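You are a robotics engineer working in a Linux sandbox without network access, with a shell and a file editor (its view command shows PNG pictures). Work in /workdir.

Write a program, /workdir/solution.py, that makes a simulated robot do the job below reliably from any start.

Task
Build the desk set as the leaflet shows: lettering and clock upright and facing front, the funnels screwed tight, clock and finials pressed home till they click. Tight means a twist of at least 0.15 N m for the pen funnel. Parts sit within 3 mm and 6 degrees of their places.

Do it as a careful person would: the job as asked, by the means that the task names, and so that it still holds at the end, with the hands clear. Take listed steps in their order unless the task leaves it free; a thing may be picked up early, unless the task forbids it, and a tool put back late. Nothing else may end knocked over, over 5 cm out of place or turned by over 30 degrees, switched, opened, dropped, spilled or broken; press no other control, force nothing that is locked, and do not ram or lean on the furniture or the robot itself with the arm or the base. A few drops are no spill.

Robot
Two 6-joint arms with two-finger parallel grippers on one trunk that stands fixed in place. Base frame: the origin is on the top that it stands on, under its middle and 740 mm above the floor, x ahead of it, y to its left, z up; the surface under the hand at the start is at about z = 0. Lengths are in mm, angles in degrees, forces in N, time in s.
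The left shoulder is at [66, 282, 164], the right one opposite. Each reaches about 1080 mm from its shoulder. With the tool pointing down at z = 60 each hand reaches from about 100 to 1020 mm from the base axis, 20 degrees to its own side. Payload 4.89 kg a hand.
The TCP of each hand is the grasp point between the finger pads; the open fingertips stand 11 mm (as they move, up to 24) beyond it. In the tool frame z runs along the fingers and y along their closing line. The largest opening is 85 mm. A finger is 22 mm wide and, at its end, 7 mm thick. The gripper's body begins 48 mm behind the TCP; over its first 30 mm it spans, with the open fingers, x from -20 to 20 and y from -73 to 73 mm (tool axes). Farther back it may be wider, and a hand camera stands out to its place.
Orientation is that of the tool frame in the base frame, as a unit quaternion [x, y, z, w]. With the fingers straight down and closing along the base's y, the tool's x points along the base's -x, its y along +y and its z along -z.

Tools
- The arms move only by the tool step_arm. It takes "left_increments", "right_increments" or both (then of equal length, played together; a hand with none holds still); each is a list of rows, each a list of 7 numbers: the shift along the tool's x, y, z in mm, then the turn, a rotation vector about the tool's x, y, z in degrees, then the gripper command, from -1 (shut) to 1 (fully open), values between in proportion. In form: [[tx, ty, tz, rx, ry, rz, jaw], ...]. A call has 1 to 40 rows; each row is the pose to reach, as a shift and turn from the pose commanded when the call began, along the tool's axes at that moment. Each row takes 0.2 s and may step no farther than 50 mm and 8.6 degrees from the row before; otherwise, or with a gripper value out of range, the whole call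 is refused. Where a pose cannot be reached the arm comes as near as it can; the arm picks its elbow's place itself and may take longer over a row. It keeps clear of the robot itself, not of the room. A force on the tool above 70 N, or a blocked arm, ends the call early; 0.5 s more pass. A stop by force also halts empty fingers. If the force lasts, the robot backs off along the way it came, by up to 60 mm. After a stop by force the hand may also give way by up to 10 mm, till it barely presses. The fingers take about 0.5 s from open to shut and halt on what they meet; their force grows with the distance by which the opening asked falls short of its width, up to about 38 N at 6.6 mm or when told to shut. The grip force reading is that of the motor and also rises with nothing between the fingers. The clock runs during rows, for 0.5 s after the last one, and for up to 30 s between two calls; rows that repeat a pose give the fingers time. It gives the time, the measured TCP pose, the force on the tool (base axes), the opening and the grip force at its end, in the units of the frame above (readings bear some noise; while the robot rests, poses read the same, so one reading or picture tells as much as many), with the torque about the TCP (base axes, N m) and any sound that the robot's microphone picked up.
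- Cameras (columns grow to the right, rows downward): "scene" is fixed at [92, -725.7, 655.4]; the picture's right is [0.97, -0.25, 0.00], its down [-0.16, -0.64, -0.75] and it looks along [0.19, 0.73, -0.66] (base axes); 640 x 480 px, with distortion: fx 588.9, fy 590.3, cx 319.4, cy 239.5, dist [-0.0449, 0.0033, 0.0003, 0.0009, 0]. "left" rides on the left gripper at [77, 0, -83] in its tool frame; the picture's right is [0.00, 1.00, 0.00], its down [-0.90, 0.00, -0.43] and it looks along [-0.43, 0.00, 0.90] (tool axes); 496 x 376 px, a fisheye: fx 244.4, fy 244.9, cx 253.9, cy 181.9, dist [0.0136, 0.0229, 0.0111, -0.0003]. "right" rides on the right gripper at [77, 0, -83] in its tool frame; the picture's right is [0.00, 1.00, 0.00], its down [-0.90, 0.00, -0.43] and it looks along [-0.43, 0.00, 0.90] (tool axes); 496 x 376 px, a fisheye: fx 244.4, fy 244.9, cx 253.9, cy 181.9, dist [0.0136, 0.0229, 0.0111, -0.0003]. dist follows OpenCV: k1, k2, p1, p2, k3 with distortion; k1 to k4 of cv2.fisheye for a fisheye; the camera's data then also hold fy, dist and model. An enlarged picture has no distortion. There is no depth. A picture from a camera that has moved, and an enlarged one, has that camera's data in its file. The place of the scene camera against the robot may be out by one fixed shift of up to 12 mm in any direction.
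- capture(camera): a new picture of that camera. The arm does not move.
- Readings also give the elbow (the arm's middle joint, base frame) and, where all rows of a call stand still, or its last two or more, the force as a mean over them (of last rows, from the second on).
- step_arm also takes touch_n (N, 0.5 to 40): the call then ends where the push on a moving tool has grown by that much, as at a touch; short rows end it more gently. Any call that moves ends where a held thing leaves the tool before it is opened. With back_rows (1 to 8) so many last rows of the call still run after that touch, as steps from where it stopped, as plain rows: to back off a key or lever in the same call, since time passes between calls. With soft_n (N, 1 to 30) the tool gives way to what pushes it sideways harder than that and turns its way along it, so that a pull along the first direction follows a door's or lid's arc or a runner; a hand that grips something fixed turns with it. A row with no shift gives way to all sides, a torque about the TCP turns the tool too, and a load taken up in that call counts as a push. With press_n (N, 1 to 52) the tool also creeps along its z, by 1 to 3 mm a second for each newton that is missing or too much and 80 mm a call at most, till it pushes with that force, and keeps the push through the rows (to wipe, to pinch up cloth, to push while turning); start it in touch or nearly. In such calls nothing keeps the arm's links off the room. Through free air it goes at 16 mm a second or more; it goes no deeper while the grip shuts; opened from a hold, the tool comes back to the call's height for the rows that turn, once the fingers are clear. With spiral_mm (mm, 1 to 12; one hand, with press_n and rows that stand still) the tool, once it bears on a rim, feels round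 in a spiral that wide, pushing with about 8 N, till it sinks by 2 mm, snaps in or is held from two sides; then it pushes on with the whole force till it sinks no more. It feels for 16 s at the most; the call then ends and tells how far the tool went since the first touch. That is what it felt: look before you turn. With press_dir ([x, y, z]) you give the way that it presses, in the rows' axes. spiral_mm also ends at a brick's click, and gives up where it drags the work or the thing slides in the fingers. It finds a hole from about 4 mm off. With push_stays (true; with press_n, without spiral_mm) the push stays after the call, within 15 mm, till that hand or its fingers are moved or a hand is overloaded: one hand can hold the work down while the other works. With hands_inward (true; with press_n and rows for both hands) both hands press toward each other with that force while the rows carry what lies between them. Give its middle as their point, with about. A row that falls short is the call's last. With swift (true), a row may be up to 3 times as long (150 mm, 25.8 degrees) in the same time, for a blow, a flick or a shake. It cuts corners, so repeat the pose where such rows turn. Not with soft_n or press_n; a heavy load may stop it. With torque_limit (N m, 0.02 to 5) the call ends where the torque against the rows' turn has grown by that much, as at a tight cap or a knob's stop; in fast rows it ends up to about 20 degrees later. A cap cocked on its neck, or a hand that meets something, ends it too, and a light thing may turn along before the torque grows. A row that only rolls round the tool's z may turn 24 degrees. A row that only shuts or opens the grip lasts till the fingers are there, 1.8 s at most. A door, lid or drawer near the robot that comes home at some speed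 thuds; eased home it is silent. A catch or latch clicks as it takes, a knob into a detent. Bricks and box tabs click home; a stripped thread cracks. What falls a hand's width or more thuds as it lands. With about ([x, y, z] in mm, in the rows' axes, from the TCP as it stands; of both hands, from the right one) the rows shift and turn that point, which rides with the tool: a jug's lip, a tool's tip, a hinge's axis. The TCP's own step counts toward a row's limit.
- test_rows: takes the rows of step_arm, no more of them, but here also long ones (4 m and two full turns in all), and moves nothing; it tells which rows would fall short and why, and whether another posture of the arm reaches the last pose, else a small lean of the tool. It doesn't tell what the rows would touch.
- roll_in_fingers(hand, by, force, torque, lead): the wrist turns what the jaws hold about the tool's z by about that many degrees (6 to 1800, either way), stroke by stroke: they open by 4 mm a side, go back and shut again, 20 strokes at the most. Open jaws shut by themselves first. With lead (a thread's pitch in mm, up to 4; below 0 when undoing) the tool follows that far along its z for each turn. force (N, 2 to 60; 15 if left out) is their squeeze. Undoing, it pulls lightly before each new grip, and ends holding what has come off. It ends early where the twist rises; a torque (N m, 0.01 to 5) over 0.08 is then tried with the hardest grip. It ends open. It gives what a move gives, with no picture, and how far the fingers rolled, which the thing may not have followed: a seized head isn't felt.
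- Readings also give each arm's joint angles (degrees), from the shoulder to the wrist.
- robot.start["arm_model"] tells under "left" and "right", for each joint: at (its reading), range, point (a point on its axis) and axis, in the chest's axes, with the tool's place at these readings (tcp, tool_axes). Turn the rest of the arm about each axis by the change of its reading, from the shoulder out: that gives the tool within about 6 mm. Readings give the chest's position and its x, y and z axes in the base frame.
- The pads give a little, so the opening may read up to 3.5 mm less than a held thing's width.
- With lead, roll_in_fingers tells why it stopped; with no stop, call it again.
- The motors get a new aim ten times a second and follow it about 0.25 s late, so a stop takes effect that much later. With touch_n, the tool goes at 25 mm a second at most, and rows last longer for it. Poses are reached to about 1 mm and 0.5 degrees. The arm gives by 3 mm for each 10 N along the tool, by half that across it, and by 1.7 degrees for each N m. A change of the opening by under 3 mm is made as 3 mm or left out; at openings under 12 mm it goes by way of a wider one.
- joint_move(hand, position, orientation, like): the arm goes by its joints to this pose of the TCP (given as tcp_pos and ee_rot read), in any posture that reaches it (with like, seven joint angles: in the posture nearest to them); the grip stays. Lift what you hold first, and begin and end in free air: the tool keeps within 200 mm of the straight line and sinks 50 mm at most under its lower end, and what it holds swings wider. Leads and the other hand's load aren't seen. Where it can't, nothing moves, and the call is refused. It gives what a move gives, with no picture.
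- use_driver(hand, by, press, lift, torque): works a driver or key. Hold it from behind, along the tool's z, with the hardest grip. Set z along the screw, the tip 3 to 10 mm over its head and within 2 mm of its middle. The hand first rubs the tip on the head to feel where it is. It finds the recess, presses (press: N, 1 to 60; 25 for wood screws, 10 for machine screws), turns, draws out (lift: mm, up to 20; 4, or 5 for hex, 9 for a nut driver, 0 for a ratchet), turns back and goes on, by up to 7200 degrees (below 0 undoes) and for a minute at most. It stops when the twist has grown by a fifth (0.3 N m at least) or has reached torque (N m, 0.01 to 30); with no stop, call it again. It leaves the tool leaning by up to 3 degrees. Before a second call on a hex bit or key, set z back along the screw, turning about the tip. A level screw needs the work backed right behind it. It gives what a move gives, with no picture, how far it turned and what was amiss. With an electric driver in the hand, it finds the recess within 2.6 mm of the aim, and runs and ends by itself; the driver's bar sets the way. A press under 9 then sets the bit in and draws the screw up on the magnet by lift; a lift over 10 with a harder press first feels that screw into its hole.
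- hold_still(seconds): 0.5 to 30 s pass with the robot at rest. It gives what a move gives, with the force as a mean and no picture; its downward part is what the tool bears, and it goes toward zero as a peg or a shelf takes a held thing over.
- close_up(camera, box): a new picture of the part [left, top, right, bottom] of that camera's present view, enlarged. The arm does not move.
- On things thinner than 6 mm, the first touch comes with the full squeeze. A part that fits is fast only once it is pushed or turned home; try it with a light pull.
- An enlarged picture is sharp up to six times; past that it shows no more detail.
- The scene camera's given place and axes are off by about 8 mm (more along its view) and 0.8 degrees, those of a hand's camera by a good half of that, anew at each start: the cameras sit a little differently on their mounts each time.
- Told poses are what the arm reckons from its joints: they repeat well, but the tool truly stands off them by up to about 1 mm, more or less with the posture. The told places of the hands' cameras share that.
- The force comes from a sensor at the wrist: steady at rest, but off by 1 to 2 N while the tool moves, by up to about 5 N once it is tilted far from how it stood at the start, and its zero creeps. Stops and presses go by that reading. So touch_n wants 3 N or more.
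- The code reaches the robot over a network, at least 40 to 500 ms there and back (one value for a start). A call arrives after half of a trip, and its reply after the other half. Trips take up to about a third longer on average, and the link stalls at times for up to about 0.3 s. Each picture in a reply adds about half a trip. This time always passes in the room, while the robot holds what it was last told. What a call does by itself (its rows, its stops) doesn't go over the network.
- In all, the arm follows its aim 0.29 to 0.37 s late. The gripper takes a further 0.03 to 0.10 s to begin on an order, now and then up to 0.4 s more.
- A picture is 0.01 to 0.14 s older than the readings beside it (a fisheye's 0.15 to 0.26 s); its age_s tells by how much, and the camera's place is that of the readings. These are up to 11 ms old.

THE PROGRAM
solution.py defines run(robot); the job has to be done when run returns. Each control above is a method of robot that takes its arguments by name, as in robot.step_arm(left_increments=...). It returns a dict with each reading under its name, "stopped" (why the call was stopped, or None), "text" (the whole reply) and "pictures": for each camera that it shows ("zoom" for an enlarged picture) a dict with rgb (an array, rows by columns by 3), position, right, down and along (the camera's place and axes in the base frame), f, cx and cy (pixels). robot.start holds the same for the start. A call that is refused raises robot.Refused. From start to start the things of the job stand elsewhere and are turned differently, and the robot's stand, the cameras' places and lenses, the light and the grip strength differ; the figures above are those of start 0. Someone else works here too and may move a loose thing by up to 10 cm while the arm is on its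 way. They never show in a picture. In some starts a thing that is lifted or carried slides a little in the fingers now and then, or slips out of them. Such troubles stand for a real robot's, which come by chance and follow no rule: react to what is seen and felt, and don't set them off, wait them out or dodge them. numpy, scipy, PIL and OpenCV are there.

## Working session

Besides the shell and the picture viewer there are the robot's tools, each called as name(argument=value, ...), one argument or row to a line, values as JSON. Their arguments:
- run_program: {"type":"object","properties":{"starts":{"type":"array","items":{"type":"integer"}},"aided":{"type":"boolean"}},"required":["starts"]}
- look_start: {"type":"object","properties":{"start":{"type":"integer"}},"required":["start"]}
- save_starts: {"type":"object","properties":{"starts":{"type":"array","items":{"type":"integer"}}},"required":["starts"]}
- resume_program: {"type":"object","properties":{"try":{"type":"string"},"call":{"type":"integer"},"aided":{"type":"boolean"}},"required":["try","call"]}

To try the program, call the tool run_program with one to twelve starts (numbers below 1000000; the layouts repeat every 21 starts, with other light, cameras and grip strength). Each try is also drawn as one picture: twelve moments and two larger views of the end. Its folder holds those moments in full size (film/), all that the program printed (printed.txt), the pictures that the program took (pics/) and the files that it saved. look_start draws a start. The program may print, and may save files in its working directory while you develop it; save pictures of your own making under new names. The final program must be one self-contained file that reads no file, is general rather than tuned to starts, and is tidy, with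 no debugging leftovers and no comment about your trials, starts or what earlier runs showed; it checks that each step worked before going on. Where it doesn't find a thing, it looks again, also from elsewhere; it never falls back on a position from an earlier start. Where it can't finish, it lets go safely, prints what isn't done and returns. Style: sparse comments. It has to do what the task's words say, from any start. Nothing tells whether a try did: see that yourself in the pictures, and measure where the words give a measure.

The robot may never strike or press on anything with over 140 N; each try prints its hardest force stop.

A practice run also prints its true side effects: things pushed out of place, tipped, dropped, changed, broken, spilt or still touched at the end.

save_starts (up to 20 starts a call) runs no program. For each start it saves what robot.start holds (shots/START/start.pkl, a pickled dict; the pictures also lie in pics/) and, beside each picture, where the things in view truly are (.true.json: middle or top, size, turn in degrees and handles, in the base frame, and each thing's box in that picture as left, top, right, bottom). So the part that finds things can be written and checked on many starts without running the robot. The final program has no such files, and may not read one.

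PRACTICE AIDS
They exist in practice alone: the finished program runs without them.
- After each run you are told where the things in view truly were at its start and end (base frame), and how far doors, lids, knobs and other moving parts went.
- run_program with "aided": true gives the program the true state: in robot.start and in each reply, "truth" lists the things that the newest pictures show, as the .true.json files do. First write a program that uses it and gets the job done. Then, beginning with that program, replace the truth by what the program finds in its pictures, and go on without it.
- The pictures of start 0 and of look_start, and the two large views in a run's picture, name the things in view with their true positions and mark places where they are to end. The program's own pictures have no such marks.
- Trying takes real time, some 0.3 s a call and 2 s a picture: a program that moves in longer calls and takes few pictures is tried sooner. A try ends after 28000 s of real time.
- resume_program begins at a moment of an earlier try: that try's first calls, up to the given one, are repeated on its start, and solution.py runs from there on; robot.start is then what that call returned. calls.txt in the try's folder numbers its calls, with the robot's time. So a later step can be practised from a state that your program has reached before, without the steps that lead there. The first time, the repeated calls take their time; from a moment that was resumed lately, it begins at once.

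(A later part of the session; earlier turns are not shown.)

```bash
cd /workdir && cat dev/p4_sight.py dev/p4_tfind.py
```

```text
# ---------------------------------------------------------------- fitting outlines

HIDDEN, OWN = 255, 16


def sketch(view, camera, T, pieces, sunk):
    """The pieces' outlines in a view, in drawing order, as (piece, corners in the room, corners in the picture)."""
    eye, drawn = apply(inv(T), camera[:3, 3]), []
    for piece in sorted(pieces, key=lambda p: (p.layer, -np.linalg.norm(p.middle - eye))):
        if piece.face is not None and unit(eye - piece.middle) @ piece.face < 0.04:
            continue
        points = apply(T, piece.points)
        if points[:, 2].max() > sunk:
            points[:, 2] = np.maximum(points[:, 2], sunk)
            uv = np.clip(view.project(points, camera), -6000, 6000)
            hull = cv2.convexHull(np.float32(uv), returnPoints=False)[:, 0]
            drawn.append((piece, points[hull], uv[hull]))
    return drawn


def paint(canvas, uv, value, origin=0):
    cv2.fillConvexPoly(canvas, np.int32(np.round((uv - origin) * 8)), int(value), cv2.LINE_8, 3)


def backdrop(view, thing, others):
    """The colours of other things behind this one, and where something stands before it."""
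    behind = np.zeros(view.rgb.shape[:2], np.uint8)
    before = np.zeros_like(behind) if thing and thing.holder is view.hand else view.fingers.copy()
    eye = view.camera[:3, 3]
    depth = np.linalg.norm(thing.middle - eye) if thing and not thing.kind.fixture else np.inf
    for other in others:
        if other is not thing and not other.kind.fixture and view.shows(other.middle_in(view), -300):
            nearer = np.linalg.norm(other.middle_in(view) - eye) < depth
            for piece, _, uv in sketch(view, view.camera, other.pose_in(view), other.pieces, other.sunk):
                paint(*((before, uv, 1) if nearer else (behind, uv, piece.colour)))
    return behind, cv2.dilate(before, np.ones((5, 5), np.uint8))


def outline(view, camera, T, thing, scene):
    """Points on each piece's visible edges: in the room, in the picture, their normals, and if the colour ends there."""
    drawn = sketch(view, camera, T, thing.pieces, thing.sunk)
    canvas, colours = scene[0].copy(), np.arange(256)
    for k, (piece, _, uv) in enumerate(drawn):
        paint(canvas, uv, OWN + k)
        colours[OWN + k] = piece.colour
    canvas[scene[1] > 0] = HIDDEN
    canvas = np.pad(canvas[4:-4, 4:-4], 4, constant_values=HIDDEN)
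    found = []
    for k, (piece, points, uv) in enumerate(drawn):
        sides = np.roll(uv, -1, 0) - uv
        ends = np.r_[0, np.cumsum(np.linalg.norm(sides, axis=1))]
        if ends[-1] < 12:
            continue
        count = int(np.clip(ends[-1] / 6, 16, 240))
        along = (np.arange(count) + 0.5) * ends[-1] / count
        side = np.searchsorted(ends, along) - 1
        share = ((along - ends[side]) / np.diff(ends)[side])[:, None]
        P = points[side] + share * (np.roll(points, -1, 0) - points)[side]
        at, normal = view.project(P, camera), unit(sides[side][:, ::-1] * [1, -1])
        normal *= np.sign(dot(normal, at - uv.mean(0)))
        inner, outer = (canvas[tuple(np.clip(np.round(at + s * normal).astype(int), 0, len(canvas) - 1).T[::-1])]
                        for s in (-1.4, 1.8))
        border = colours[outer] != piece.colour
        keep = (inner == OWN + k) & (outer < OWN + k) & (P[:, 2] > thing.sunk + 0.3)
        keep &= border | (piece.colour == PLAIN) | (piece.face is not None)
        if keep.any():
            found.append((piece, P[keep], at[keep], normal[keep], border[keep]))
    return found


def find_edges(view, piece, at, normal, border, reach):
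    """For each point, the way in pixels to the edge along its normal, and how surely it is that edge."""
    half = int(np.ceil(reach)) + 4
    steps = np.arange(-half, half + 1.0)
    u, v = np.float32(at.T[:, :, None] + normal.T[:, :, None] * steps)
    colour = cv2.remap(view.balanced, u, v, cv2.INTER_LINEAR, borderMode=cv2.BORDER_REPLICATE)
    slope = np.linalg.norm(colour[:, 4:-2] - colour[:, 2:-4], axis=2)
    sure = ramp(slope, 0.015, 0.06)
    if piece.colour != PLAIN or piece.against:
        like = cv2.remap(view.mask(piece.against or piece.colour), u, v, cv2.INTER_LINEAR, borderMode=cv2.BORDER_REPLICATE)
        like = like / (-255 if piece.against else 255)
        drop = np.maximum(like[:, :-6] - like[:, 6:], like[:, 1:-5] - like[:, 5:-1])
        sure = sure * np.where(border[:, None] | bool(piece.against), np.clip(2 * drop + 0.1, 0.02, 1), 1)
    score = np.sqrt(slope) * sure * np.exp(-0.7 * (steps[3:-3] / max(reach, 2)) ** 2)
    rows, best = np.arange(len(at)), np.clip(score.argmax(1), 1, score.shape[1] - 2)
    for _ in range(2):
        best = np.clip(best + np.argmax([slope[rows, best + d] for d in (-1, 0, 1)], 0) - 1, 1, score.shape[1] - 2)
    a, b, c = (slope[rows, best + d] for d in (-1, 0, 1))
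    return steps[3 + best] + np.clip(0.5 * (c - a) / np.maximum(2 * b - a - c, 1e-6), -1, 1), sure[rows, best]


def fit(thing, views, spread, others=(), reaches=(5, 3, 1.5, 0.8, 0.6), axes=np.eye(3), loose=0.25):
    """The pose that lays the thing's edges on those in the views, and the share of edges that were found.

    spread tells how far the pose may be from the thing's present one (three shifts and three turns about the axes).
    loose is how far each view but the last may be off. In each view the outline may also be a little fat or lean.
    """
    T, centre = thing.T.copy(), thing.pivot
    scenes = [backdrop(v, thing, others) for v in views]
    both = np.kron(np.eye(2), axes)
    give = np.array([[loose, loose, 0.12]] * (len(views) - 1) + [[0.05, 0.05, 0.12]])
    prior = np.diag(np.r_[np.zeros(6), give.ravel() ** -2.0])
    prior[:6, :6] = both @ np.diag(np.array(spread, float) ** -2) @ both.T
    slips, shares = np.zeros((len(views), 3)), []
    for reach in reaches:
        middle = apply(T, centre)
        H, shares = prior.copy(), []
        g = -prior @ np.r_[middle - apply(thing.T, centre), rotvec(T @ inv(thing.T)), slips.ravel()]
        for k, view in enumerate(views):
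            across = np.linalg.svd(unit(middle - view.camera[:3, 3])[None])[2][1:]
            camera, scale = moved(view.camera, -slips[k, :2] @ across), view.scale(middle)
            rows = []
            for piece, P, at, normal, border in outline(view, camera, T, thing, scenes[k]):
                way, sure = find_edges(view, piece, at, normal, border, max(reach * scale, 2))
                m = np.c_[normal, -dot(normal, at - view.centre) / view.f] @ camera[:3, :3].T
                fat = np.full(len(P), 1.0 if piece.face is None else 0.0)
                error = way * apply(inv(camera), P)[:, 2] / view.f - fat * slips[k, 2]
                rows.append(np.c_[m, np.radians(np.cross(P - middle, m)), m @ across.T, fat, error, sure, 0 * fat + piece.trust])
            if not rows:
                continue
            rows = np.vstack(rows)
            J, (error, sure, trust) = rows[:, :9], rows[:, 9:].T
            noise = 0.07 + 0.35 / scale
            weight = trust * sure / (1 + (error / max(0.45 * reach, 2 * noise)) ** 2) * min(1, 25 / len(rows)) / noise ** 2
            own = np.r_[0:6, 6 + 3 * k:9 + 3 * k]
            H[np.ix_(own, own)] += J.T @ (J * weight[:, None])
            g[own] += J.T @ (weight * error)
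            shares.append(np.average((sure > 0.35) * (np.abs(error) < 0.2 + 1.3 / scale), weights=trust) * min(1, len(rows) / 12))
        step = np.linalg.solve(H, g)
        T = frame(middle + step[:3]) @ turn(step[3:6], 1) @ frame(-middle) @ T
        slips += step[6:].reshape(-1, 3)
    return T, float(np.mean(sorted(shares)[len(shares) // 3:])) if shares else 0.0


def stencil(view, thing, T, scene=None):
    """Weights that pick out the thing's main colour at this pose: their corner, the weights, and the colours drawn."""
    drawn = sketch(view, view.camera, T, thing.pieces, thing.sunk)
    corners = np.vstack([uv for _, _, uv in drawn])
    rim = int(np.clip(2.0 * view.scale(T[:3, 3]), 2, 8))
    low = np.clip(corners.min(0) - rim - 2, 0, len(view.rgb)).astype(int)
    high = np.clip(corners.max(0) + rim + 3, 0, len(view.rgb)).astype(int)
    if np.prod(high - low) < 0.6 * np.prod(np.ptp(corners, axis=0)) + 20:
        return None
    window = np.s_[low[1]:high[1], low[0]:high[0]]
    canvas = np.zeros(high[::-1] - low[::-1], np.uint8) if scene is None else scene[0][window].copy()
    for piece, _, uv in drawn:
        paint(canvas, uv, OWN + piece.colour, low)
    key = thing.kind.colours[0]
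    whole = np.count_nonzero(canvas == OWN + key)
    if scene is not None:
        canvas[scene[1][window] > 0] = HIDDEN
    inside = canvas == OWN + key
    if np.count_nonzero(inside) < max(0.4 * whole, 8):
        return None
    border = cv2.dilate(np.uint8(inside), np.ones((2 * rim + 1,) * 2, np.uint8)).astype(bool)
    border &= (canvas % OWN != key) & (canvas != HIDDEN) & (canvas != OWN + PLAIN)
    return window, np.float32(inside / inside.sum() - border / max(border.sum(), 1)) / 255, canvas


def cover(view, thing, T, scene=None):
    """How well the thing's colours at this pose fill their places in the view and end there; None if it is out of sight."""
    found = stencil(view, thing, T, scene)
    if found is None:
        return None
    window, weights, canvas = found
    key, second = thing.kind.colours
    score = float(np.sum(view.mask(key)[window] * weights))
    if second and np.any(canvas == OWN + second):
        score *= 0.3 + 0.7 * ramp(view.mask(second)[window][canvas == OWN + second].mean(), 30, 170)
    return score


def notch_seen(T, view):
    """How much the view differs between just inside and just outside the slot in a pillar's top."""
    points = apply(T, [[(r, side * y, 52) for r in np.linspace(3.8, 6.2, 6) for side in (1, -1)] for y in (0.85, 1.95)])
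    inside, outside = np.log(0.1 + cv2.remap(view.balanced[..., 1], np.float32(view.project(points)), None, cv2.INTER_LINEAR))
    return abs(np.mean(outside - inside))


def marks_seen(thing, T, views, others):
    """How clearly the views show the thing's flat marks where this pose puts them."""
    total = 0.0
    for view in views:
        scale = view.scale(thing.middle)
        for piece, _, at, normal, border in outline(view, view.camera, T, thing, backdrop(view, thing, others)):
            if piece.face is not None:
                way, sure = find_edges(view, piece, at, normal, border, 2)
                found = sure * (np.abs(way) < 1.2 + 0.2 * scale)
                total += piece.trust * min(scale, 3) * (found.mean() - 0.4) * min(1, len(at) / 12)
    return total


def calibrate(hand, base, views):
    """Finds where the hand's camera truly sits from its views of the base's sockets; returns the base's pose."""
    corners = np.vstack([p.points for p in FRAMES[::2]])
    seen = []
    for view in views:
        marks = Thing(SOCKETS, base.T)
        marks.T = fit(marks, [view], (9, 9, 5, 0.3, 0.3, 2), reaches=(10, 8, 5, 3, 1.5))[0]
        T, share = fit(marks, [view], (5, 5, 5, 2, 2, 2), reaches=(1.5, 1, 0.6, 0.6))
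        if share > 0.6:
            seen.append((view, view.project(apply(T, corners))))
    if len(seen) < 4:
        raise Trouble(f'the {hand.name} camera does not see the sockets well enough')
    spread = np.r_[50, 50, 0.7, 0.15, 0.15, 10, 4, 4, 4, 0.5, 0.5, 0.5, np.tile([0.15, 0.15, 0.15, 0.06, 0.06, 0.06], len(seen))]
    level = upright(base.T[:3, 3] * [1, 1, 0], yaw_of(base.T))

    def errors(x):
        points, lens = apply(level @ twist(x[:6]), corners), LENS @ twist(x[6:12])
        return np.concatenate([x / spread] + [(v.project(points, v.tool @ twist(off) @ lens) - uv).ravel() / 0.12
                                              for (v, uv), off in zip(seen, x[12:].reshape(-1, 6))])

    x = least_squares(errors, np.zeros(len(spread)), max_nfev=12).x
    hand.lens = LENS @ twist(x[6:12])
    return level @ twist(x[:6])


# ---------------------------------------------------------------- finding things

CELL, MARGIN = 4.0, 50
PLAN = np.stack(np.meshgrid(np.arange(-56, 700, CELL), np.arange(-720, 720, CELL), [0.0], indexing='ij'), -1)[:, :, 0]
LEVEL = (8, 8, 1, 0.3, 0.3, 6)
WIDE = (14, 10, 7, 5, 3, 2, 1.5)


def from_above(views, layer, z):
    """The mean over all views of one of their layers, laid out on the plan at height z."""
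    total, seen = np.zeros((2,) + PLAN.shape[:2], np.float32)
    for view in views:
        uv = np.float32(view.project(PLAN + z * Z))
        weight = cv2.remap(np.float32(view.fingers == 0), uv, None, cv2.INTER_NEAREST)
        total += weight * cv2.remap(np.float32(layer(view)), uv, None, cv2.INTER_LINEAR)
        seen += weight
    return total / np.maximum(seen, 1)


def oblongs(plan, half_x, half_y, count):
    """The places and turns at which the plan holds an oblong of this size, best first."""
    steps = np.arange(-36, 37) * CELL
    around = np.stack(np.meshgrid(steps, steps, [0.0], indexing='ij'), -1)[:, :, 0]
    scores = []
    for yaw in range(0, 180, 5):
        out = (np.abs(apply(turn(Z, -yaw), around)[..., :2]) - (half_x, half_y)).max(-1)
        inside, border = out < 0, (out > 2) & (out < 16)
        scores.append(cv2.filter2D(plan, -1, np.float32(inside / inside.sum() - border / border.sum()), borderType=cv2.BORDER_CONSTANT))
    yaws, best, found = 5 * np.argmax(scores, 0), np.max(scores, 0) / 255, []
    for _ in range(count):
        at = np.unravel_index(best.argmax(), best.shape)
        found.append((float(best[at]), upright(PLAN[at], yaws[at])))
        best[(np.abs(apply(inv(found[-1][1]), PLAN)[..., :2]) < (half_x + 45, half_y + 45)).all(-1)] = -1
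    return found


def best_views(views, point, count):
    def worth(view):
        return view.scale(point) * unit(view.camera[:3, 3] - point)[2] * (0.2 + view.shows(point, 60))

    return sorted([v for v in views if v.shows(point, 8)], key=worth)[-count:]


def agreement(thing, views, scenes=None):
    """The mean cover in the views that show the thing, without the worst third."""
    scores = [cover(v, thing, thing.T, scenes and scenes[v]) for v in best_views(views, thing.middle, 6)]
    scores = sorted(s for s in scores if s is not None)
    return float(np.mean(scores[len(scores) // 3:])) * (1 if len(scores) > 1 or len(views) < 2 else 0.75) if scores else 0.0


def laid_on(thing, views, spread=LEVEL, reaches=WIDE, others=()):
    """Fits the thing to survey views; returns the share of its edges that were found."""
    chosen = best_views(views, thing.middle, 4)
    if not chosen:
        return 0.0
    thing.T, share = fit(thing, chosen, spread, others, reaches, loose=1.0)
    if thing.kind.fixture:
        thing.T = upright(thing.T[:3, 3] * [1, 1, 0], yaw_of(thing.T))
    return share


def find_base(views, known):
    """The base's pose; a base that is known already is not taken to have been turned round."""
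    score, T = oblongs(from_above(views, lambda v: v.mask(GREEN), 18), 120, 58, 1)[0]
    if score < (0.15 if known else 0.3):
        return None
    ways = [Thing(BASE, T @ turn(Z, a)) for a in (0, 180)]
    if known:
        ways = [max(ways, key=lambda way: way.T[:3, 0] @ known.T[:3, 0]), Thing(BASE, known.T)]
    shares = [laid_on(base, views) for base in ways]
    marks = [fit(Thing(SOCKETS, b.T), best_views(views, b.middle, 4), LEVEL, reaches=(6, 4, 3, 2, 1), loose=3)[1] for b in ways]
    return ways[int(np.argmax(np.add(marks, shares)))].T


def find_leaflet(views, base):
    plan = from_above(views, lambda v: v.mask(GREEN), 42)
    plan[(np.abs(apply(inv(base.T), PLAN)[..., :2]) < (150, 90)).all(-1)] = 0
    best = 0.35, None
    for _, T in oblongs(plan, 69, 17, 3):
        T = T @ turn(Z, 180 * (T[:3, 1] @ T[:3, 3] < 0))
        leaflet = Thing(LEAFLET, T @ frame(-LEAFLET.middle * [1, 1, 0]))
        best = max(best, (laid_on(leaflet, views) * min(1, 2 * agreement(leaflet, views)), leaflet), key=lambda b: b[0])
    return best[1]


def rack_load(rack, views):
    """The parts that stand in the rack's holes, each with its score."""
    homes = [(PILLAR, (x, -75, 22)) for x in (-28, 28)] + [(PEN, (x, 75, 6)) for x in (-28, 28)]
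    load = [Thing(kind, rack.T @ frame(at), RACK_TOP, rack) for kind, at in homes]
    for thing in load:
        lean = 3 if thing.kind is PEN else 0.3
        laid_on(thing, views, (5, 5, 0.3, lean, lean, 0.3), WIDE[1:])
    return [(agreement(thing, views), thing) for thing in load]


def find_stands(views, known):
    """The rack with its load, the board and the neighbours' racks: all are slate blocks of much the same size."""
    def as_before(kind, T):
        return sum(t.T[:3, 0] @ T[:3, 0] for t in known if t.kind is kind and np.linalg.norm((t.T - T)[:3, 3]) < 115)

    racks, boards, found = [], [], []
    for score, T in oblongs(from_above(views, lambda v: v.mask(SLATE), 24), 55, 100, 6):
        if score > 0.27 and np.linalg.norm(T[:3, 3]) > 90:
            rack, board = Thing(RACK, T), Thing(BOARD, T)
            laid_on(rack, views)
            boards.append((laid_on(board, views) * score + abs(as_before(BOARD, T)) / 2, T, board))
            for way in (Thing(RACK, rack.T @ turn(Z, a)) for a in (0, 180)):
                load = rack_load(way, views)
                parts = [Thing(SIGN, way.T @ shift(z=24), RACK_TOP, way)] + [thing for seen, thing in load if seen > 0.3]
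                racks.append((np.mean([seen for seen, _ in load]) + as_before(RACK, way.T) / 2, T, way, *parts))
    for options in racks, boards:
        worth, T, *things = max(options, key=lambda option: option[0], default=(0, None))
        if worth > 0.3:
            found += things
            boards[:] = [option for option in boards if option[1] is not T]
    return found + [Thing(NEXT_DOOR, shift(*T[:2, 3]) @ np.diag([1, np.sign(T[1, 3]), 1, 1])) for _, T, _ in boards]


def support(things, point):
    """The height of what lies under a point, and the fixture that it belongs to."""
    for thing in things:
        if thing.kind in (BASE, RACK, BOARD):
            T, half = thing.blocks()[0]
            if np.all(np.abs(apply(inv(T), point)[:2]) < half[:2] + 2):
                return 2 * half[2], thing
    return 0.0, None


def guesses_at(kind, view, uv, things):
    """Ways in which a thing of this kind may rest so that its middle shows at this pixel."""
    for level in (0.0, BOARD_TOP, TOP, RACK_TOP):
        for rest in kind.rests:
            middle = view.on_level(uv, level + apply(rest, kind.middle)[2])
            if any(support(things, middle + reach * heading(a))[0] == level for reach, a in ((0, 0), *zip([18] * 4, (0, 90, 180, 270)))):
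                spun = kind.round and abs(rest[2, 2]) > 0.99
                for yaw in (0,) if spun else range(0, 180 if kind is CASE else 360, 20 if kind.radius < 30 else 12):
                    yield upright(np.r_[middle[:2], level], yaw) @ rest


def centred(view, like, thing, T, scene):
    """Slides the pose level to where it covers its colour best; returns the cover and the pose."""
    found = stencil(view, thing, T, scene)
    if found is None:
        return 0.0, T
    middle = apply(T, thing.kind.middle)
    reach = int(min(min(thing.kind.radius, 20) * 0.6 * view.scale(middle), MARGIN))
    window = tuple(slice(side.start + MARGIN - reach, side.stop + MARGIN + reach) for side in found[0])
    _, score, _, best = cv2.minMaxLoc(cv2.matchTemplate(like[window], found[1], cv2.TM_CCORR))
    return score, moved(T, view.on_level(view.project(middle) + best - reach, middle[2]) - middle)


def barred(things, point):
    """Whether no part of the set can be at this point."""
    blocks = [b for t in things if t.kind in (LEAFLET, NEXT_DOOR) for b in t.blocks()] + TRUNK
    inside = np.all((point > PLAN[0, 0] - 10)[:2] & (point < PLAN[-1, -1])[:2])
    behind = any(abs(x) < 235 and y > -98 for x, y, _ in (apply(inv(t.T), point) for t in things if t.kind is LEAFLET))
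    return behind or not inside or block_gap(blocks, np.r_[point, 0.0][None]) < 2


def candidates(kind, views, things):
    """Things of this kind that the views may show besides the known ones, each with its score."""
    scenes = {view: backdrop(view, None, things) for view in views}
    likes = {view: view.mask(kind.colours[0]) * (scenes[view][1] == 0) for view in views}
    size = np.prod(np.sort(kind.high - kind.low)[1:])
    patches = []
    for view in views:
        like = cv2.morphologyEx(np.uint8(likes[view] > 110), cv2.MORPH_CLOSE, np.ones((3, 3)))
        _, _, stats, centres = cv2.connectedComponentsWithStats(like)
        for (*_, area), uv in zip(stats[1:], centres[1:]):
            point, steep = view.on_level(uv, 15), -view.rays(uv)[2]
            if steep > 0.5 and 0.08 < area / view.scale(point) ** 2 / size < 3 and not barred(things, point):
                patches.append((steep * view.scale(point) * (0.3 + view.shows(point, 30)), view, uv))
    found, probe = [], Thing(kind, np.eye(4))
    for _, view, uv in sorted(patches, key=lambda p: -p[0]):
        if sum(np.linalg.norm(view.project(t.middle) - uv) < 0.4 * kind.radius * view.scale(t.middle) for _, t in found) > 2:
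            continue
        like = np.pad(np.float32(likes[view]), MARGIN)
        tried = sorted((centred(view, like, probe, T, scenes[view]) for T in guesses_at(kind, view, uv, things)), key=lambda g: -g[0])
        scored = [(agreement(t, views, scenes), t) for t in (Thing(kind, T) for score, T in tried[:8] if score > 0.3)]
        for score, thing in sorted(scored, key=lambda s: -s[0])[:2]:
            if score > 0.2:
                flat = np.abs(thing.T[2, :3]).max() > 0.9999
                share = laid_on(thing, views, (4, 4, 1, 1, 1, 10) if flat else (4, 4, 3, 8, 8, 10), (4, 3, 2, 1.5, 1), things)
                found.append((agreement(thing, views, scenes) * (0.5 + 0.5 * share), thing))
    return found


def find_parts(wanted, views, things, mirages):
    """Finds as many of the wanted kinds (a list, with repeats) as the views show; finds that proved false rank last."""
    wanted, found = list(wanted), []
    scored = [c for kind in dict.fromkeys(wanted) for c in candidates(kind, views, things)]

    def doubts(thing):
        return sum(old.kind is thing.kind and np.linalg.norm(old.middle - thing.middle) < 15 for old in mirages)

    for score, thing in sorted(scored, key=lambda c: doubts(c[1]) - c[0]):
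        taken = block_gap([b for t in found for b in t.blocks()], np.r_[thing.middle, 0.0][None]) < 3
        if score > 0.3 + 0.15 * doubts(thing) and thing.kind in wanted and not taken and not barred(things, thing.middle):
            thing.seat = support(things, thing.middle)[1]
            wanted.remove(thing.kind)
            found.append(thing)
    return found


def settle(thing, things):
    """Sets a pose that is nearly a plain rest exactly so; of a lying round thing it turns the x axis upward."""
    kind, middle = thing.kind, thing.middle
    R = thing.T[:3, :3]
    if kind.round and abs(R[2, 2]) < 0.95:
        y = unit(np.cross(R[:, 2], Z))
        R = np.c_[np.cross(y, R[:, 2]), y, R[:, 2]]
    thing.T = frame(middle - R @ kind.middle, R)
    level = support(things, middle)[0]
    for rest, twin in itertools.product(kind.rests[:3 if kind is CASE else 2 - (kind is ROSETTE)], kind.twins):
        up = R @ (rest @ twin)[2, :3]
        height = level + apply(rest, kind.middle)[2]
        if angle_between(up, Z) < 5 and abs(middle[2] - height) < 2.5:
            R = turn(unit(np.cross(up, Z)), angle_between(up, Z))[:3, :3] @ R
            thing.T = frame(np.r_[middle[:2], height] - R @ kind.middle, R)
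            return True
    return False


def orient_board(things):
    """The board's short pegs are at the finials' end."""
    for board in [t for t in things if t.kind is BOARD]:
        ends = [apply(inv(board.T), t.middle)[1] * (1 if t.kind is FUNNEL else -1) for t in things
                if t.kind in (FINIAL, FUNNEL) and support(things, t.middle)[1] is board]
        board.T = board.T @ turn(Z, 180 * (sum(ends) < 0))
```

```bash
cd /workdir && cat dev/p5_space.py dev/p6_plan.py
```

```text
# ---------------------------------------------------------------- keeping clear

PARKS = [np.array([a, -38, 100, 62, 90, 0], float) for a in (-20, 20, 60, 95, -60)]
BODY_GAP, TRUNK_GAP, ARM_GAP = 25.0, 13.0, 28.0
LEVERS = np.array([9, 9, 7, 5, 4.5, 1.8])
TRAVEL_GAP = 15.0
UNSEEN = [block((-300, -900, 0), (430, 900, 160)), block((430, -900, 0), (900, 900, 270))]


def arm_beads(hand, q, width=OPEN):
    gripper = np.vstack([PALM, finger_beads(width)[::6]])
    return np.concatenate([hand.arm.links(q), carried(hand.arm.pose(q), gripper)], -2)


class Space:
    """Judges stacks of poses of one hand against the room, the trunk and both arms."""

    def __init__(self, hand, blocks, others):
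        self.arm, self.blocks, self.others = hand.arm, blocks, others

    def gaps(self, q, T, width, load):
        links, palm, near = self.arm.links(q), carried(T, PALM), finger_beads(width)
        near = carried(T, near if load is None else np.vstack([near, load]))
        room = np.minimum(block_gap(self.blocks, near) - 0.4,
                          block_gap(self.blocks, np.concatenate([palm, links[:, 15:]], 1)) - 6)
        gripper = np.concatenate([palm, near[:, near[0, :, 3] > 5][:, ::2]], 1)
        moving = np.concatenate([gripper, links[:, 6:]], 1)
        own = [block_gap(TRUNK, moving) - TRUNK_GAP,
               gap_between(np.concatenate([gripper, links[:, WRIST]], 1), links[:, UPPER]) - BODY_GAP,
               gap_between(gripper, links[:, FORE]) - BODY_GAP,
               np.max([gap_between(moving, other) for other in self.others], 0) - ARM_GAP]
        return room, np.min(own, 0)

    def slack(self, poses, width, load=None):
        """The spare distance at each pose; below zero a pose is not to be used."""
        T = np.reshape(poses, (-1, 4, 4))
        q = self.arm.joints(T)
        least = np.full(len(T), -99.0)
        reached = np.flatnonzero(~np.isnan(q[:, 0]))
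        for k in range(0, len(reached), 200):
            some = reached[k:k + 200]
            least[some] = np.minimum(*self.gaps(q[some], T[some], width, load))
        return least.reshape(np.shape(poses)[:-2])

    def swing(self, qa, qb, step):
        return np.linspace(qa, qb, int(np.linalg.norm((qb - qa) * LEVERS) / step) + 2)

    def route(self, start, goal, width, load=None):
        """A clear way from start to goal as a list of poses, or None. It rises first if it leads far."""
        ends = np.array([start, goal])
        q_ends = self.arm.joints(ends)
        if np.isnan(q_ends).any():
            return None
        room_ends, own_ends = self.gaps(q_ends, ends, width, load)

        def clear(q):
            if np.isnan(q).any():
                return False
            away = np.linalg.norm((q[:, None] - q_ends) * LEVERS, axis=2)
            room, own = self.gaps(q, self.arm.pose(q), width, load)
            wanted = np.minimum(np.minimum(room_ends, 3) - 1 + 0.06 * away, TRAVEL_GAP).min(1)
            return np.all(room >= wanted) and np.all(own >= np.minimum(own_ends - 2 + 0.03 * away, 0).min(1))

        def joined(qa, qb):
            return clear(self.swing(qa, qb, 25))

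        def raised(T, height):
            q = self.arm.joints(np.array([T] + line(T, moved(T, Z * max(0, height - T[2, 3])), 20)))
            return list(q[::2]) + [q[-1]] if clear(q) else None

        span = np.linalg.norm((q_ends[0] - q_ends[1]) * LEVERS)
        stops = None
        heights = (0, 150, 210, 270, 340) if span < 330 else (210, 270, 150, 340, 0) if load is None else (110, 160, 210, 270, 340, 0)
        for height in heights:
            out, back = raised(start, height), raised(goal, height)
            if out and back and joined(out[-1], back[-1]):
                stops = out + back[::-1]
                break
        if stops is None:
            out, back = (next(filter(None, (raised(T, h) for h in (270, 210, 150))), [q]) for T, q in zip(ends, q_ends))
            middle = search(out[-1], back[-1], joined)
            if middle is None:
                return None
            stops = out + middle + back[::-1]
        fine = np.concatenate([self.arm.pose(self.swing(a, b, 8)) for a, b in zip(stops, stops[1:])])
        way = [start]
        for here, ahead in zip(fine, fine[1:]):
            if len(line(way[-1], ahead, 46)) > 1:
                way.append(here)
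        return way[1:] + [goal]


def search(qa, qb, joined):
    """Stops between two postures, found by growing a tree from each; None if the trees don't meet."""
    draw = np.random.default_rng(0)
    trees = [[qa]], [[qb]]

    def nearest(tree, q):
        return min(tree, key=lambda branch: np.linalg.norm((branch[-1] - q) * LEVERS))

    for k in range(500):
        aim = qa + (qb - qa) * draw.random() + draw.normal(0, [25, 22, 25, 30, 18, 50]) + [0, -5, -12, -15, 0, 0]
        aim = np.clip(aim, JOINT_RANGE[:, 0] + 3, JOINT_RANGE[:, 1] - 3)
        branch = nearest(trees[k % 2], aim)
        q = branch[-1] + (aim - branch[-1]) * min(1, draw.uniform(60, 400) / np.linalg.norm((aim - branch[-1]) * LEVERS))
        if not joined(branch[-1], q):
            continue
        trees[k % 2].append(branch + [q])
        other = nearest(trees[1 - k % 2], q)
        if joined(q, other[-1]):
            path = (branch + [q] + other[::-1])[::1 - 2 * (k % 2)]
            stops = [path.pop(0)]
            while path:
                skip = next(i for i in range(len(path) - 1, -1, -1) if i == 0 or joined(stops[-1], path[i]))
                stops, path = stops + [path[skip]], path[skip + 1:]
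            return stops
    return None


class Cell:
    """Both hands and what is known to stand round them."""

    def __init__(self, robot):
        self.robot = robot
        self.hands = [Hand(robot, 'left'), Hand(robot, 'right')]
        self.base, self.things, self.fixed = None, [], UNSEEN
        self.tried, self.mirages = [], []

    def other(self, hand):
        return self.hands[hand is self.hands[0]]

    def space(self, hand, without=(), as_it_is=False):
        """Unless it is taken as it is, the idle arm may be in whichever parking pose suits."""
        skip = list(without) + [h.held.thing for h in self.hands if h.held]
        blocks = [TABLE] + self.fixed + [b for t in self.things if t not in skip for b in t.blocks()]
        idle = self.other(hand)
        return Space(hand, blocks, [arm_beads(idle, idle.q, idle.width)] if as_it_is else [arm_beads(idle, q) for q in PARKS[::2] + PARKS[3:4]])

    def drive(self, hand, goal, width=None):
        """Takes the hand to the goal while the other one stays; False if no way is found."""
        load = hand.held.beads() if hand.held else None
        span = hand.held.width if hand.held else hand.asked if width is None else width
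        way = self.space(hand, as_it_is=True).route(hand.T, goal, span, load)
        if way is None:
            return False
        why = hand.play(way, width)
        if why:
            raise Trouble(f'the {hand.name} hand was stopped on its way: {why}')
        return True

    def travel(self, hand, goal, width=None, then=()):
        """Takes the hand to the goal, first parking the other arm clear of it and of the poses that follow."""
        idle = self.other(hand)
        postures = hand.arm.joints(np.array([goal, *then]))
        if np.isnan(postures).any():
            raise Trouble('a pose is out of reach')
        mine = arm_beads(hand, postures).reshape(-1, 4)

        def room(q):
            return min(gap_between(mine, arm_beads(idle, q)), 70)

        if idle.T[2, 3] > 400 and room(idle.q) >= min(50, max(map(room, PARKS)) - 3) and self.drive(hand, goal, width):
            return
        for again in (False, True):
            for q in sorted(PARKS, key=room, reverse=True)[:3]:
                if room(q) > ARM_GAP - 3 and self.drive(idle, idle.arm.pose(q)) and self.drive(hand, goal, width):
                    return
            if not again:
                any(self.drive(hand, hand.arm.pose(q)) for q in PARKS[:2])
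        raise Trouble(f'no clear way for the {hand.name} hand')


# ---------------------------------------------------------------- choosing hands and grips

class Place:
    """Where a part belongs on the base, on which earlier parts it rests, and how deep it goes in along its way."""

    def __init__(self, kind, pose, depth, hosts=(), way=-Z, sunk=TOP):
        self.kind, self.pose, self.depth, self.hosts, self.way, self.sunk = kind, pose, depth, hosts, way, sunk
        self.standoff = depth + (STANDOFF if way[2] else 8)
        self.thing, self.done = None, False

    def goal(self, base):
        """The part's pose as its hosts stand now."""
        if len(self.hosts) == 2:
            a, b = (apply(host.thing.T, (5, 0, 52)) for host in self.hosts)
            return upright((a + b) / 2 - self.depth * Z, np.degrees(np.arctan2(*(b - a)[1::-1])))
        if self.hosts:
            host = self.hosts[0]
            mouth = apply(inv(host.pose), self.pose[:3, 3] - self.depth * self.way)
            if self.kind.round and self.way[2]:
                return moved(base.T @ self.pose, apply(host.thing.T, mouth) - apply(base.T @ host.pose, mouth))
            return host.thing.T @ inv(host.pose) @ self.pose
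        return base.T @ self.pose


def places():
    """The leaflet's steps, in their order."""
    case = Place(CASE, shift(*CASE_AT, TOP - 10), 10)
    clock = Place(CLOCK, case.pose @ shift(0, -3.5, 60) @ turn(X, 90), 7.5, [case], Y)
    pillars = [Place(PILLAR, upright((*at, TOP - 12), 180 * (at[0] > 0)), 12) for at in PILLARS_AT]
    sign = Place(SIGN, shift(0, PILLARS_AT[0][1], TOP + 4), 36, pillars)
    finials = [Place(FINIAL, pillar.pose @ shift(z=52), 6, [pillar]) for pillar in pillars]
    rosettes = [Place(ROSETTE, shift(*at, TOP), STUD_TOP - TOP) for at in STUDS_AT]
    funnels = [Place(FUNNEL, shift(*at, TOP + 9), STUD_TOP - TOP - 9) for at in STUDS_AT]
    pens = [Place(PEN, funnel.pose @ shift(z=15), 45, [funnel], sunk=TOP + 69) for funnel in funnels]
    return [case, clock, *pillars, sign, *finials, *rosettes, *funnels, *pens]


class Load:
    def __init__(self, thing, pose, width):
        self.thing, self.pose, self.width, self.unsure = thing, pose, width, False

    def grip(self):
        grip = Grip((0, 0, 0), self.width, 0, 0)
        grip.tool = inv(self.pose)
        return grip

    def beads(self):
        return carried(self.pose, self.thing.kind.beads)


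class Move:
    """One carry: to the part's place (spun about its own axis), or else to a resting pose on the table."""

    def __init__(self, hand, grip, spare, spin=np.eye(4), rest=None):
        self.hand, self.grip, self.spare, self.spin, self.rest = hand, grip, spare, spin, rest


SPARES, RELEASE, STANDOFF, APPROACH, RETREAT = (16, 9), 9, 30, 55, 25


def shifted(poses, offsets):
    """Each pose with each of the offsets added to its position."""
    poses = np.repeat(poses[:, None], len(offsets), 1)
    poses[..., :3, 3] += offsets
    return poses


def effort(space, tools, width, spare, out, back=RETREAT):
    """How awkward it is to take or leave a part at each tool pose; infinite where it can't be done."""
    cost = np.full(len(tools), np.inf)
    some = np.flatnonzero(space.slack(tools, width + spare) > 0)
    if len(some):
        backs = space.slack(tools[some, None] @ np.array([shift(z=-d) for d in (10, back / 2, back)]), min(width + spare, OPEN))
        lifts = space.slack(shifted(tools[some], np.outer((0, 0.5, 1), out)), width)
        q = space.arm.joints(tools[some])
        limit = np.minimum(q - JOINT_RANGE[:, 0], JOINT_RANGE[:, 1] - q).min(1)
        strain = np.maximum(0, 14 - backs[:, -1]) + np.maximum(0, 20 - limit) / 2
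        cost[some] = np.where(np.minimum(backs.min(1), lifts.min(1)) > 0, strain, np.inf)
    return cost


def way_out(thing):
    """The lift that frees a part from where it stands."""
    if thing.sunk > thing.T[2, 3]:
        return thing.T[:3, 2] * (thing.sunk - thing.T[2, 3] + STANDOFF)
    return Z * (STANDOFF + 10)


def takes(space, thing, grips):
    """The grips by which a hand can take the thing, as (cost, grip, spare opening)."""
    best = {}
    for width, (k, spare) in itertools.product({g.width for g in grips}, enumerate(SPARES)):
        some = [g for g in grips if g.width == width and g not in best and (thing.T @ g.tool)[2, 2] < -0.3]
        if some:
            costs = effort(space, thing.T @ np.array([g.tool for g in some]), width, spare, way_out(thing), APPROACH)
            best.update({g: (cost + g.cost + 6 * k, g, spare) for cost, g in zip(costs, some) if cost < np.inf})
    return list(best.values())


def fittings(space, place, base, grips):
    """For each grip with which a hand can fit the part: the costs and the spins about the part's axis."""
    goal, out = place.goal(base), -base.T[:3, :3] @ place.way * place.standoff
    spins = np.array([turn(Z, a) for a in ANY_ROLL] if place.kind.round and place.way[2] else [np.eye(4)])
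    found, alike = {}, {}
    for grip in grips:
        roll = turn(Z, yaw_of(grip.tool @ turn(Z, 90))) if len(spins) > 1 else np.eye(4)
        key = np.round(inv(roll) @ grip.tool, 2).tobytes().replace(np.float64(-0.0).tobytes(), np.float64(0).tobytes())
        if key not in alike:
            alike[key] = effort(space, goal @ spins @ inv(roll) @ grip.tool, grip.width, RELEASE, out)
        if alike[key].min() < np.inf:
            found[grip] = alike[key] + 2 * (place.kind is FUNNEL) * np.isinf(alike[key]).sum(), spins @ inv(roll)
    return found


def prop_poses():
    """Poses, in the case's frame, at which shut fingers touch its back, and how far from the clock's axis they do."""
    fingers, poses, misses = finger_beads(0), [], []
    leans = [(0, 0), *itertools.product(range(-90, 91, 30), (12, 25, 40, 55))]
    for (x, z), (side, tilt), roll in itertools.product(((0, 60), (0, 80), (13, 80), (-13, 80)), leans, range(0, 360, 45)):
        T = shift(x, 0, z) @ turn(Z, side) @ turn(X, -tilt) @ DOWN @ turn(Z, roll) @ shift(z=3 - tip(0))
        behind = carried(T, fingers)
        behind = behind[(np.abs(behind[:, 0]) < 29 + behind[:, 3]) & (behind[:, 2] < 89 + behind[:, 3])]
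        x, y, z, radius = behind[np.argmin(behind[:, 1] - behind[:, 3])]
        if abs(x) < 22:
            poses.append(moved(T, Y * (11 + radius - y)))
            misses.append(np.hypot(2 * x, z - 60))
    return np.array(poses), np.array(misses)


def props(cell, hand, case, tools):
    """For each of the hand's poses at the clock, the other hand's poses behind the case, as (cost, pose), best first."""
    helper = cell.other(hand)
    poses, misses = prop_poses()
    poses, back = case.T @ poses, case.T[:3, 1]
    slack = cell.space(helper, [case]).slack(shifted(poses, np.outer((0, 3), back)), 0).min(1)
    poses, slack, misses = poses[slack > 0], slack[slack > 0], misses[slack > 0]
    q = helper.arm.joints(poses)
    limit = np.minimum(q - JOINT_RANGE[:, 0], JOINT_RANGE[:, 1] - q).min(1)
    strain = np.maximum(0, 12 - slack) + np.maximum(0, 20 - limit) / 2 + 5 * (1 + poses[:, :3, 2] @ back) + misses / 5
    found, arms = [], arm_beads(helper, q, 0)
    for tool in tools:
        gaps = gap_between(arms, arm_beads(hand, hand.arm.joints(tool), 45)) - ARM_GAP if len(poses) else slack
        costs = strain + np.maximum(0, 10 - gaps) + 8 * np.maximum(0, 1 - gaps)
        found.append([(costs[k], poses[k]) for k in np.argsort(costs) if gaps[k] > -7])
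    return found


def free_spots(cell, thing):
    """Bare places on the table, the roomiest near the thing first."""
    spots = np.array([(x, y, 20.0, 0) for x in range(130, 520, 26) for y in range(-420, 421, 26)])
    blocks = TRUNK + [b for t in cell.things if t is not thing for b in t.blocks()] + [rod(110, 0, 200, *h.arm.foot[:2] * h.arm.mirror[:2]) for h in cell.hands]
    room = block_gap(blocks, spots[:, None], 90.0) - thing.kind.radius / 2
    order = np.argsort(0.12 * np.linalg.norm(spots[:, :2] - thing.middle[:2], axis=1) - room)
    chosen = []
    for spot in spots[order][room[order] > 22, :3] * [1, 1, 0]:
        if all(np.linalg.norm(spot - other) > 45 for other in chosen):
            chosen.append(spot)
    return chosen[:14]


def can_lay(rest, grip):
    tool = rest @ grip.tool
    return tool[2, 2] < -0.3 and block_gap([TABLE], carried(tool, PALM)) > 6.5 and \
        block_gap([TABLE], carried(tool, finger_beads(grip.width))) > 0.45


def plan(cell, thing, place, prefer=None):
    """The next carry that brings the thing to its place or nearer to that, with its cost; None if there is none."""
    kind = thing.kind
    spaces = {hand: cell.space(hand, [thing]) for hand in cell.hands}
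    present = [thing.holder.held.grip()] if thing.holder else []
    fits = {hand: fittings(space, place, cell.base, kind.grips + present) for hand, space in spaces.items()}

    for hand in cell.hands if kind is CLOCK else ():
        grips = list(fits[hand])
        backings = props(cell, hand, place.hosts[0].thing, [place.goal(cell.base) @ grip.tool for grip in grips])
        fits[hand] = {g: (fits[hand][g][0] + found[0][0], fits[hand][g][1]) for g, found in zip(grips, backings) if found}

    def swing(hand, A, B):
        return np.linalg.norm((hand.arm.joints(A) - hand.arm.joints(B)) * LEVERS, axis=-1) / 150

    def dislike(hand, grip):
        return 15 * cell.tried.count((hand, grip)) + 12 * (prefer not in (None, hand))

    def ways_to_hold(hand, part, grips):
        if part.holder:
            return [(0, grip, RELEASE) for grip in present if grip in grips and hand is part.holder]
        return takes(spaces[hand], part, [grip for grip in grips if grip not in present])

    def direct(part):
        moves = []
        for hand in cell.hands:
            for cost, grip, spare in ways_to_hold(hand, part, list(fits[hand])):
                costs, spins = fits[hand][grip]
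                costs = costs + np.nan_to_num(swing(hand, part.T @ grip.tool, place.goal(cell.base) @ spins @ grip.tool))
                cost += dislike(hand, grip) * (part is thing) + np.linalg.norm(part.middle - hand.arm.foot * hand.arm.mirror) / 200
                moves.append((cost + costs.min(), Move(hand, grip, spare, spins[costs.argmin()])))
        return min(moves, key=lambda m: m[0], default=(np.inf, None))

    def turnable(part):
        slanting = [g for g in kind.turning + kind.grips if can_lay(np.eye(4), g)]
        return min([cost for hand in cell.hands for cost, _, _ in takes(spaces[hand], part, slanting)], default=np.inf), None

    best = direct(thing)
    if best[0] < (np.inf if present else 45):
        return best
    holds = [(hand, *take) for hand in cell.hands for take in ways_to_hold(hand, thing, kind.turning + kind.grips + present)]
    holds.sort(key=lambda hold: hold[1] + dislike(hold[0], hold[2]))
    ready = [rest for rest in kind.rests if rest[2, 2] > 0.999] or kind.rests
    lying = [rest for rest in kind.rests if abs(rest[2, 2]) < 0.1][:1]
    for rests, onward in (ready, direct), (lying, turnable):
        for spot in free_spots(cell, thing) if rests else ():
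            poses = np.array([upright(spot, yaw) @ rests[0] for yaw in range(0, 360, 20)])
            ways = []
            for hand, cost, grip, spare in [hold for hold in holds if can_lay(rests[0], hold[2])][:6]:
                costs = effort(spaces[hand], poses @ grip.tool, grip.width, RELEASE, STANDOFF * Z)
                costs += cost + dislike(hand, grip) + np.nan_to_num(swing(hand, thing.T @ grip.tool, poses @ grip.tool))
                ways += [(c, k, Move(hand, grip, spare, rest=poses[k])) for k, c in enumerate(costs) if c < np.inf]
            after = {}
            for cost, k, move in sorted(ways, key=lambda w: w[0]):
                if k not in after and len(after) < (2 if kind.round and kind is not CLOCK and onward is direct else 9):
                    after[k] = onward(Thing(kind, poses[k]))[0]
                    best = min(best, (cost + after[k], move), key=lambda b: b[0])
            if best[0] < 35:
                break
        if best[1]:
            return best[0] + (50 if onward is direct else 100), best[1]
    return best
```

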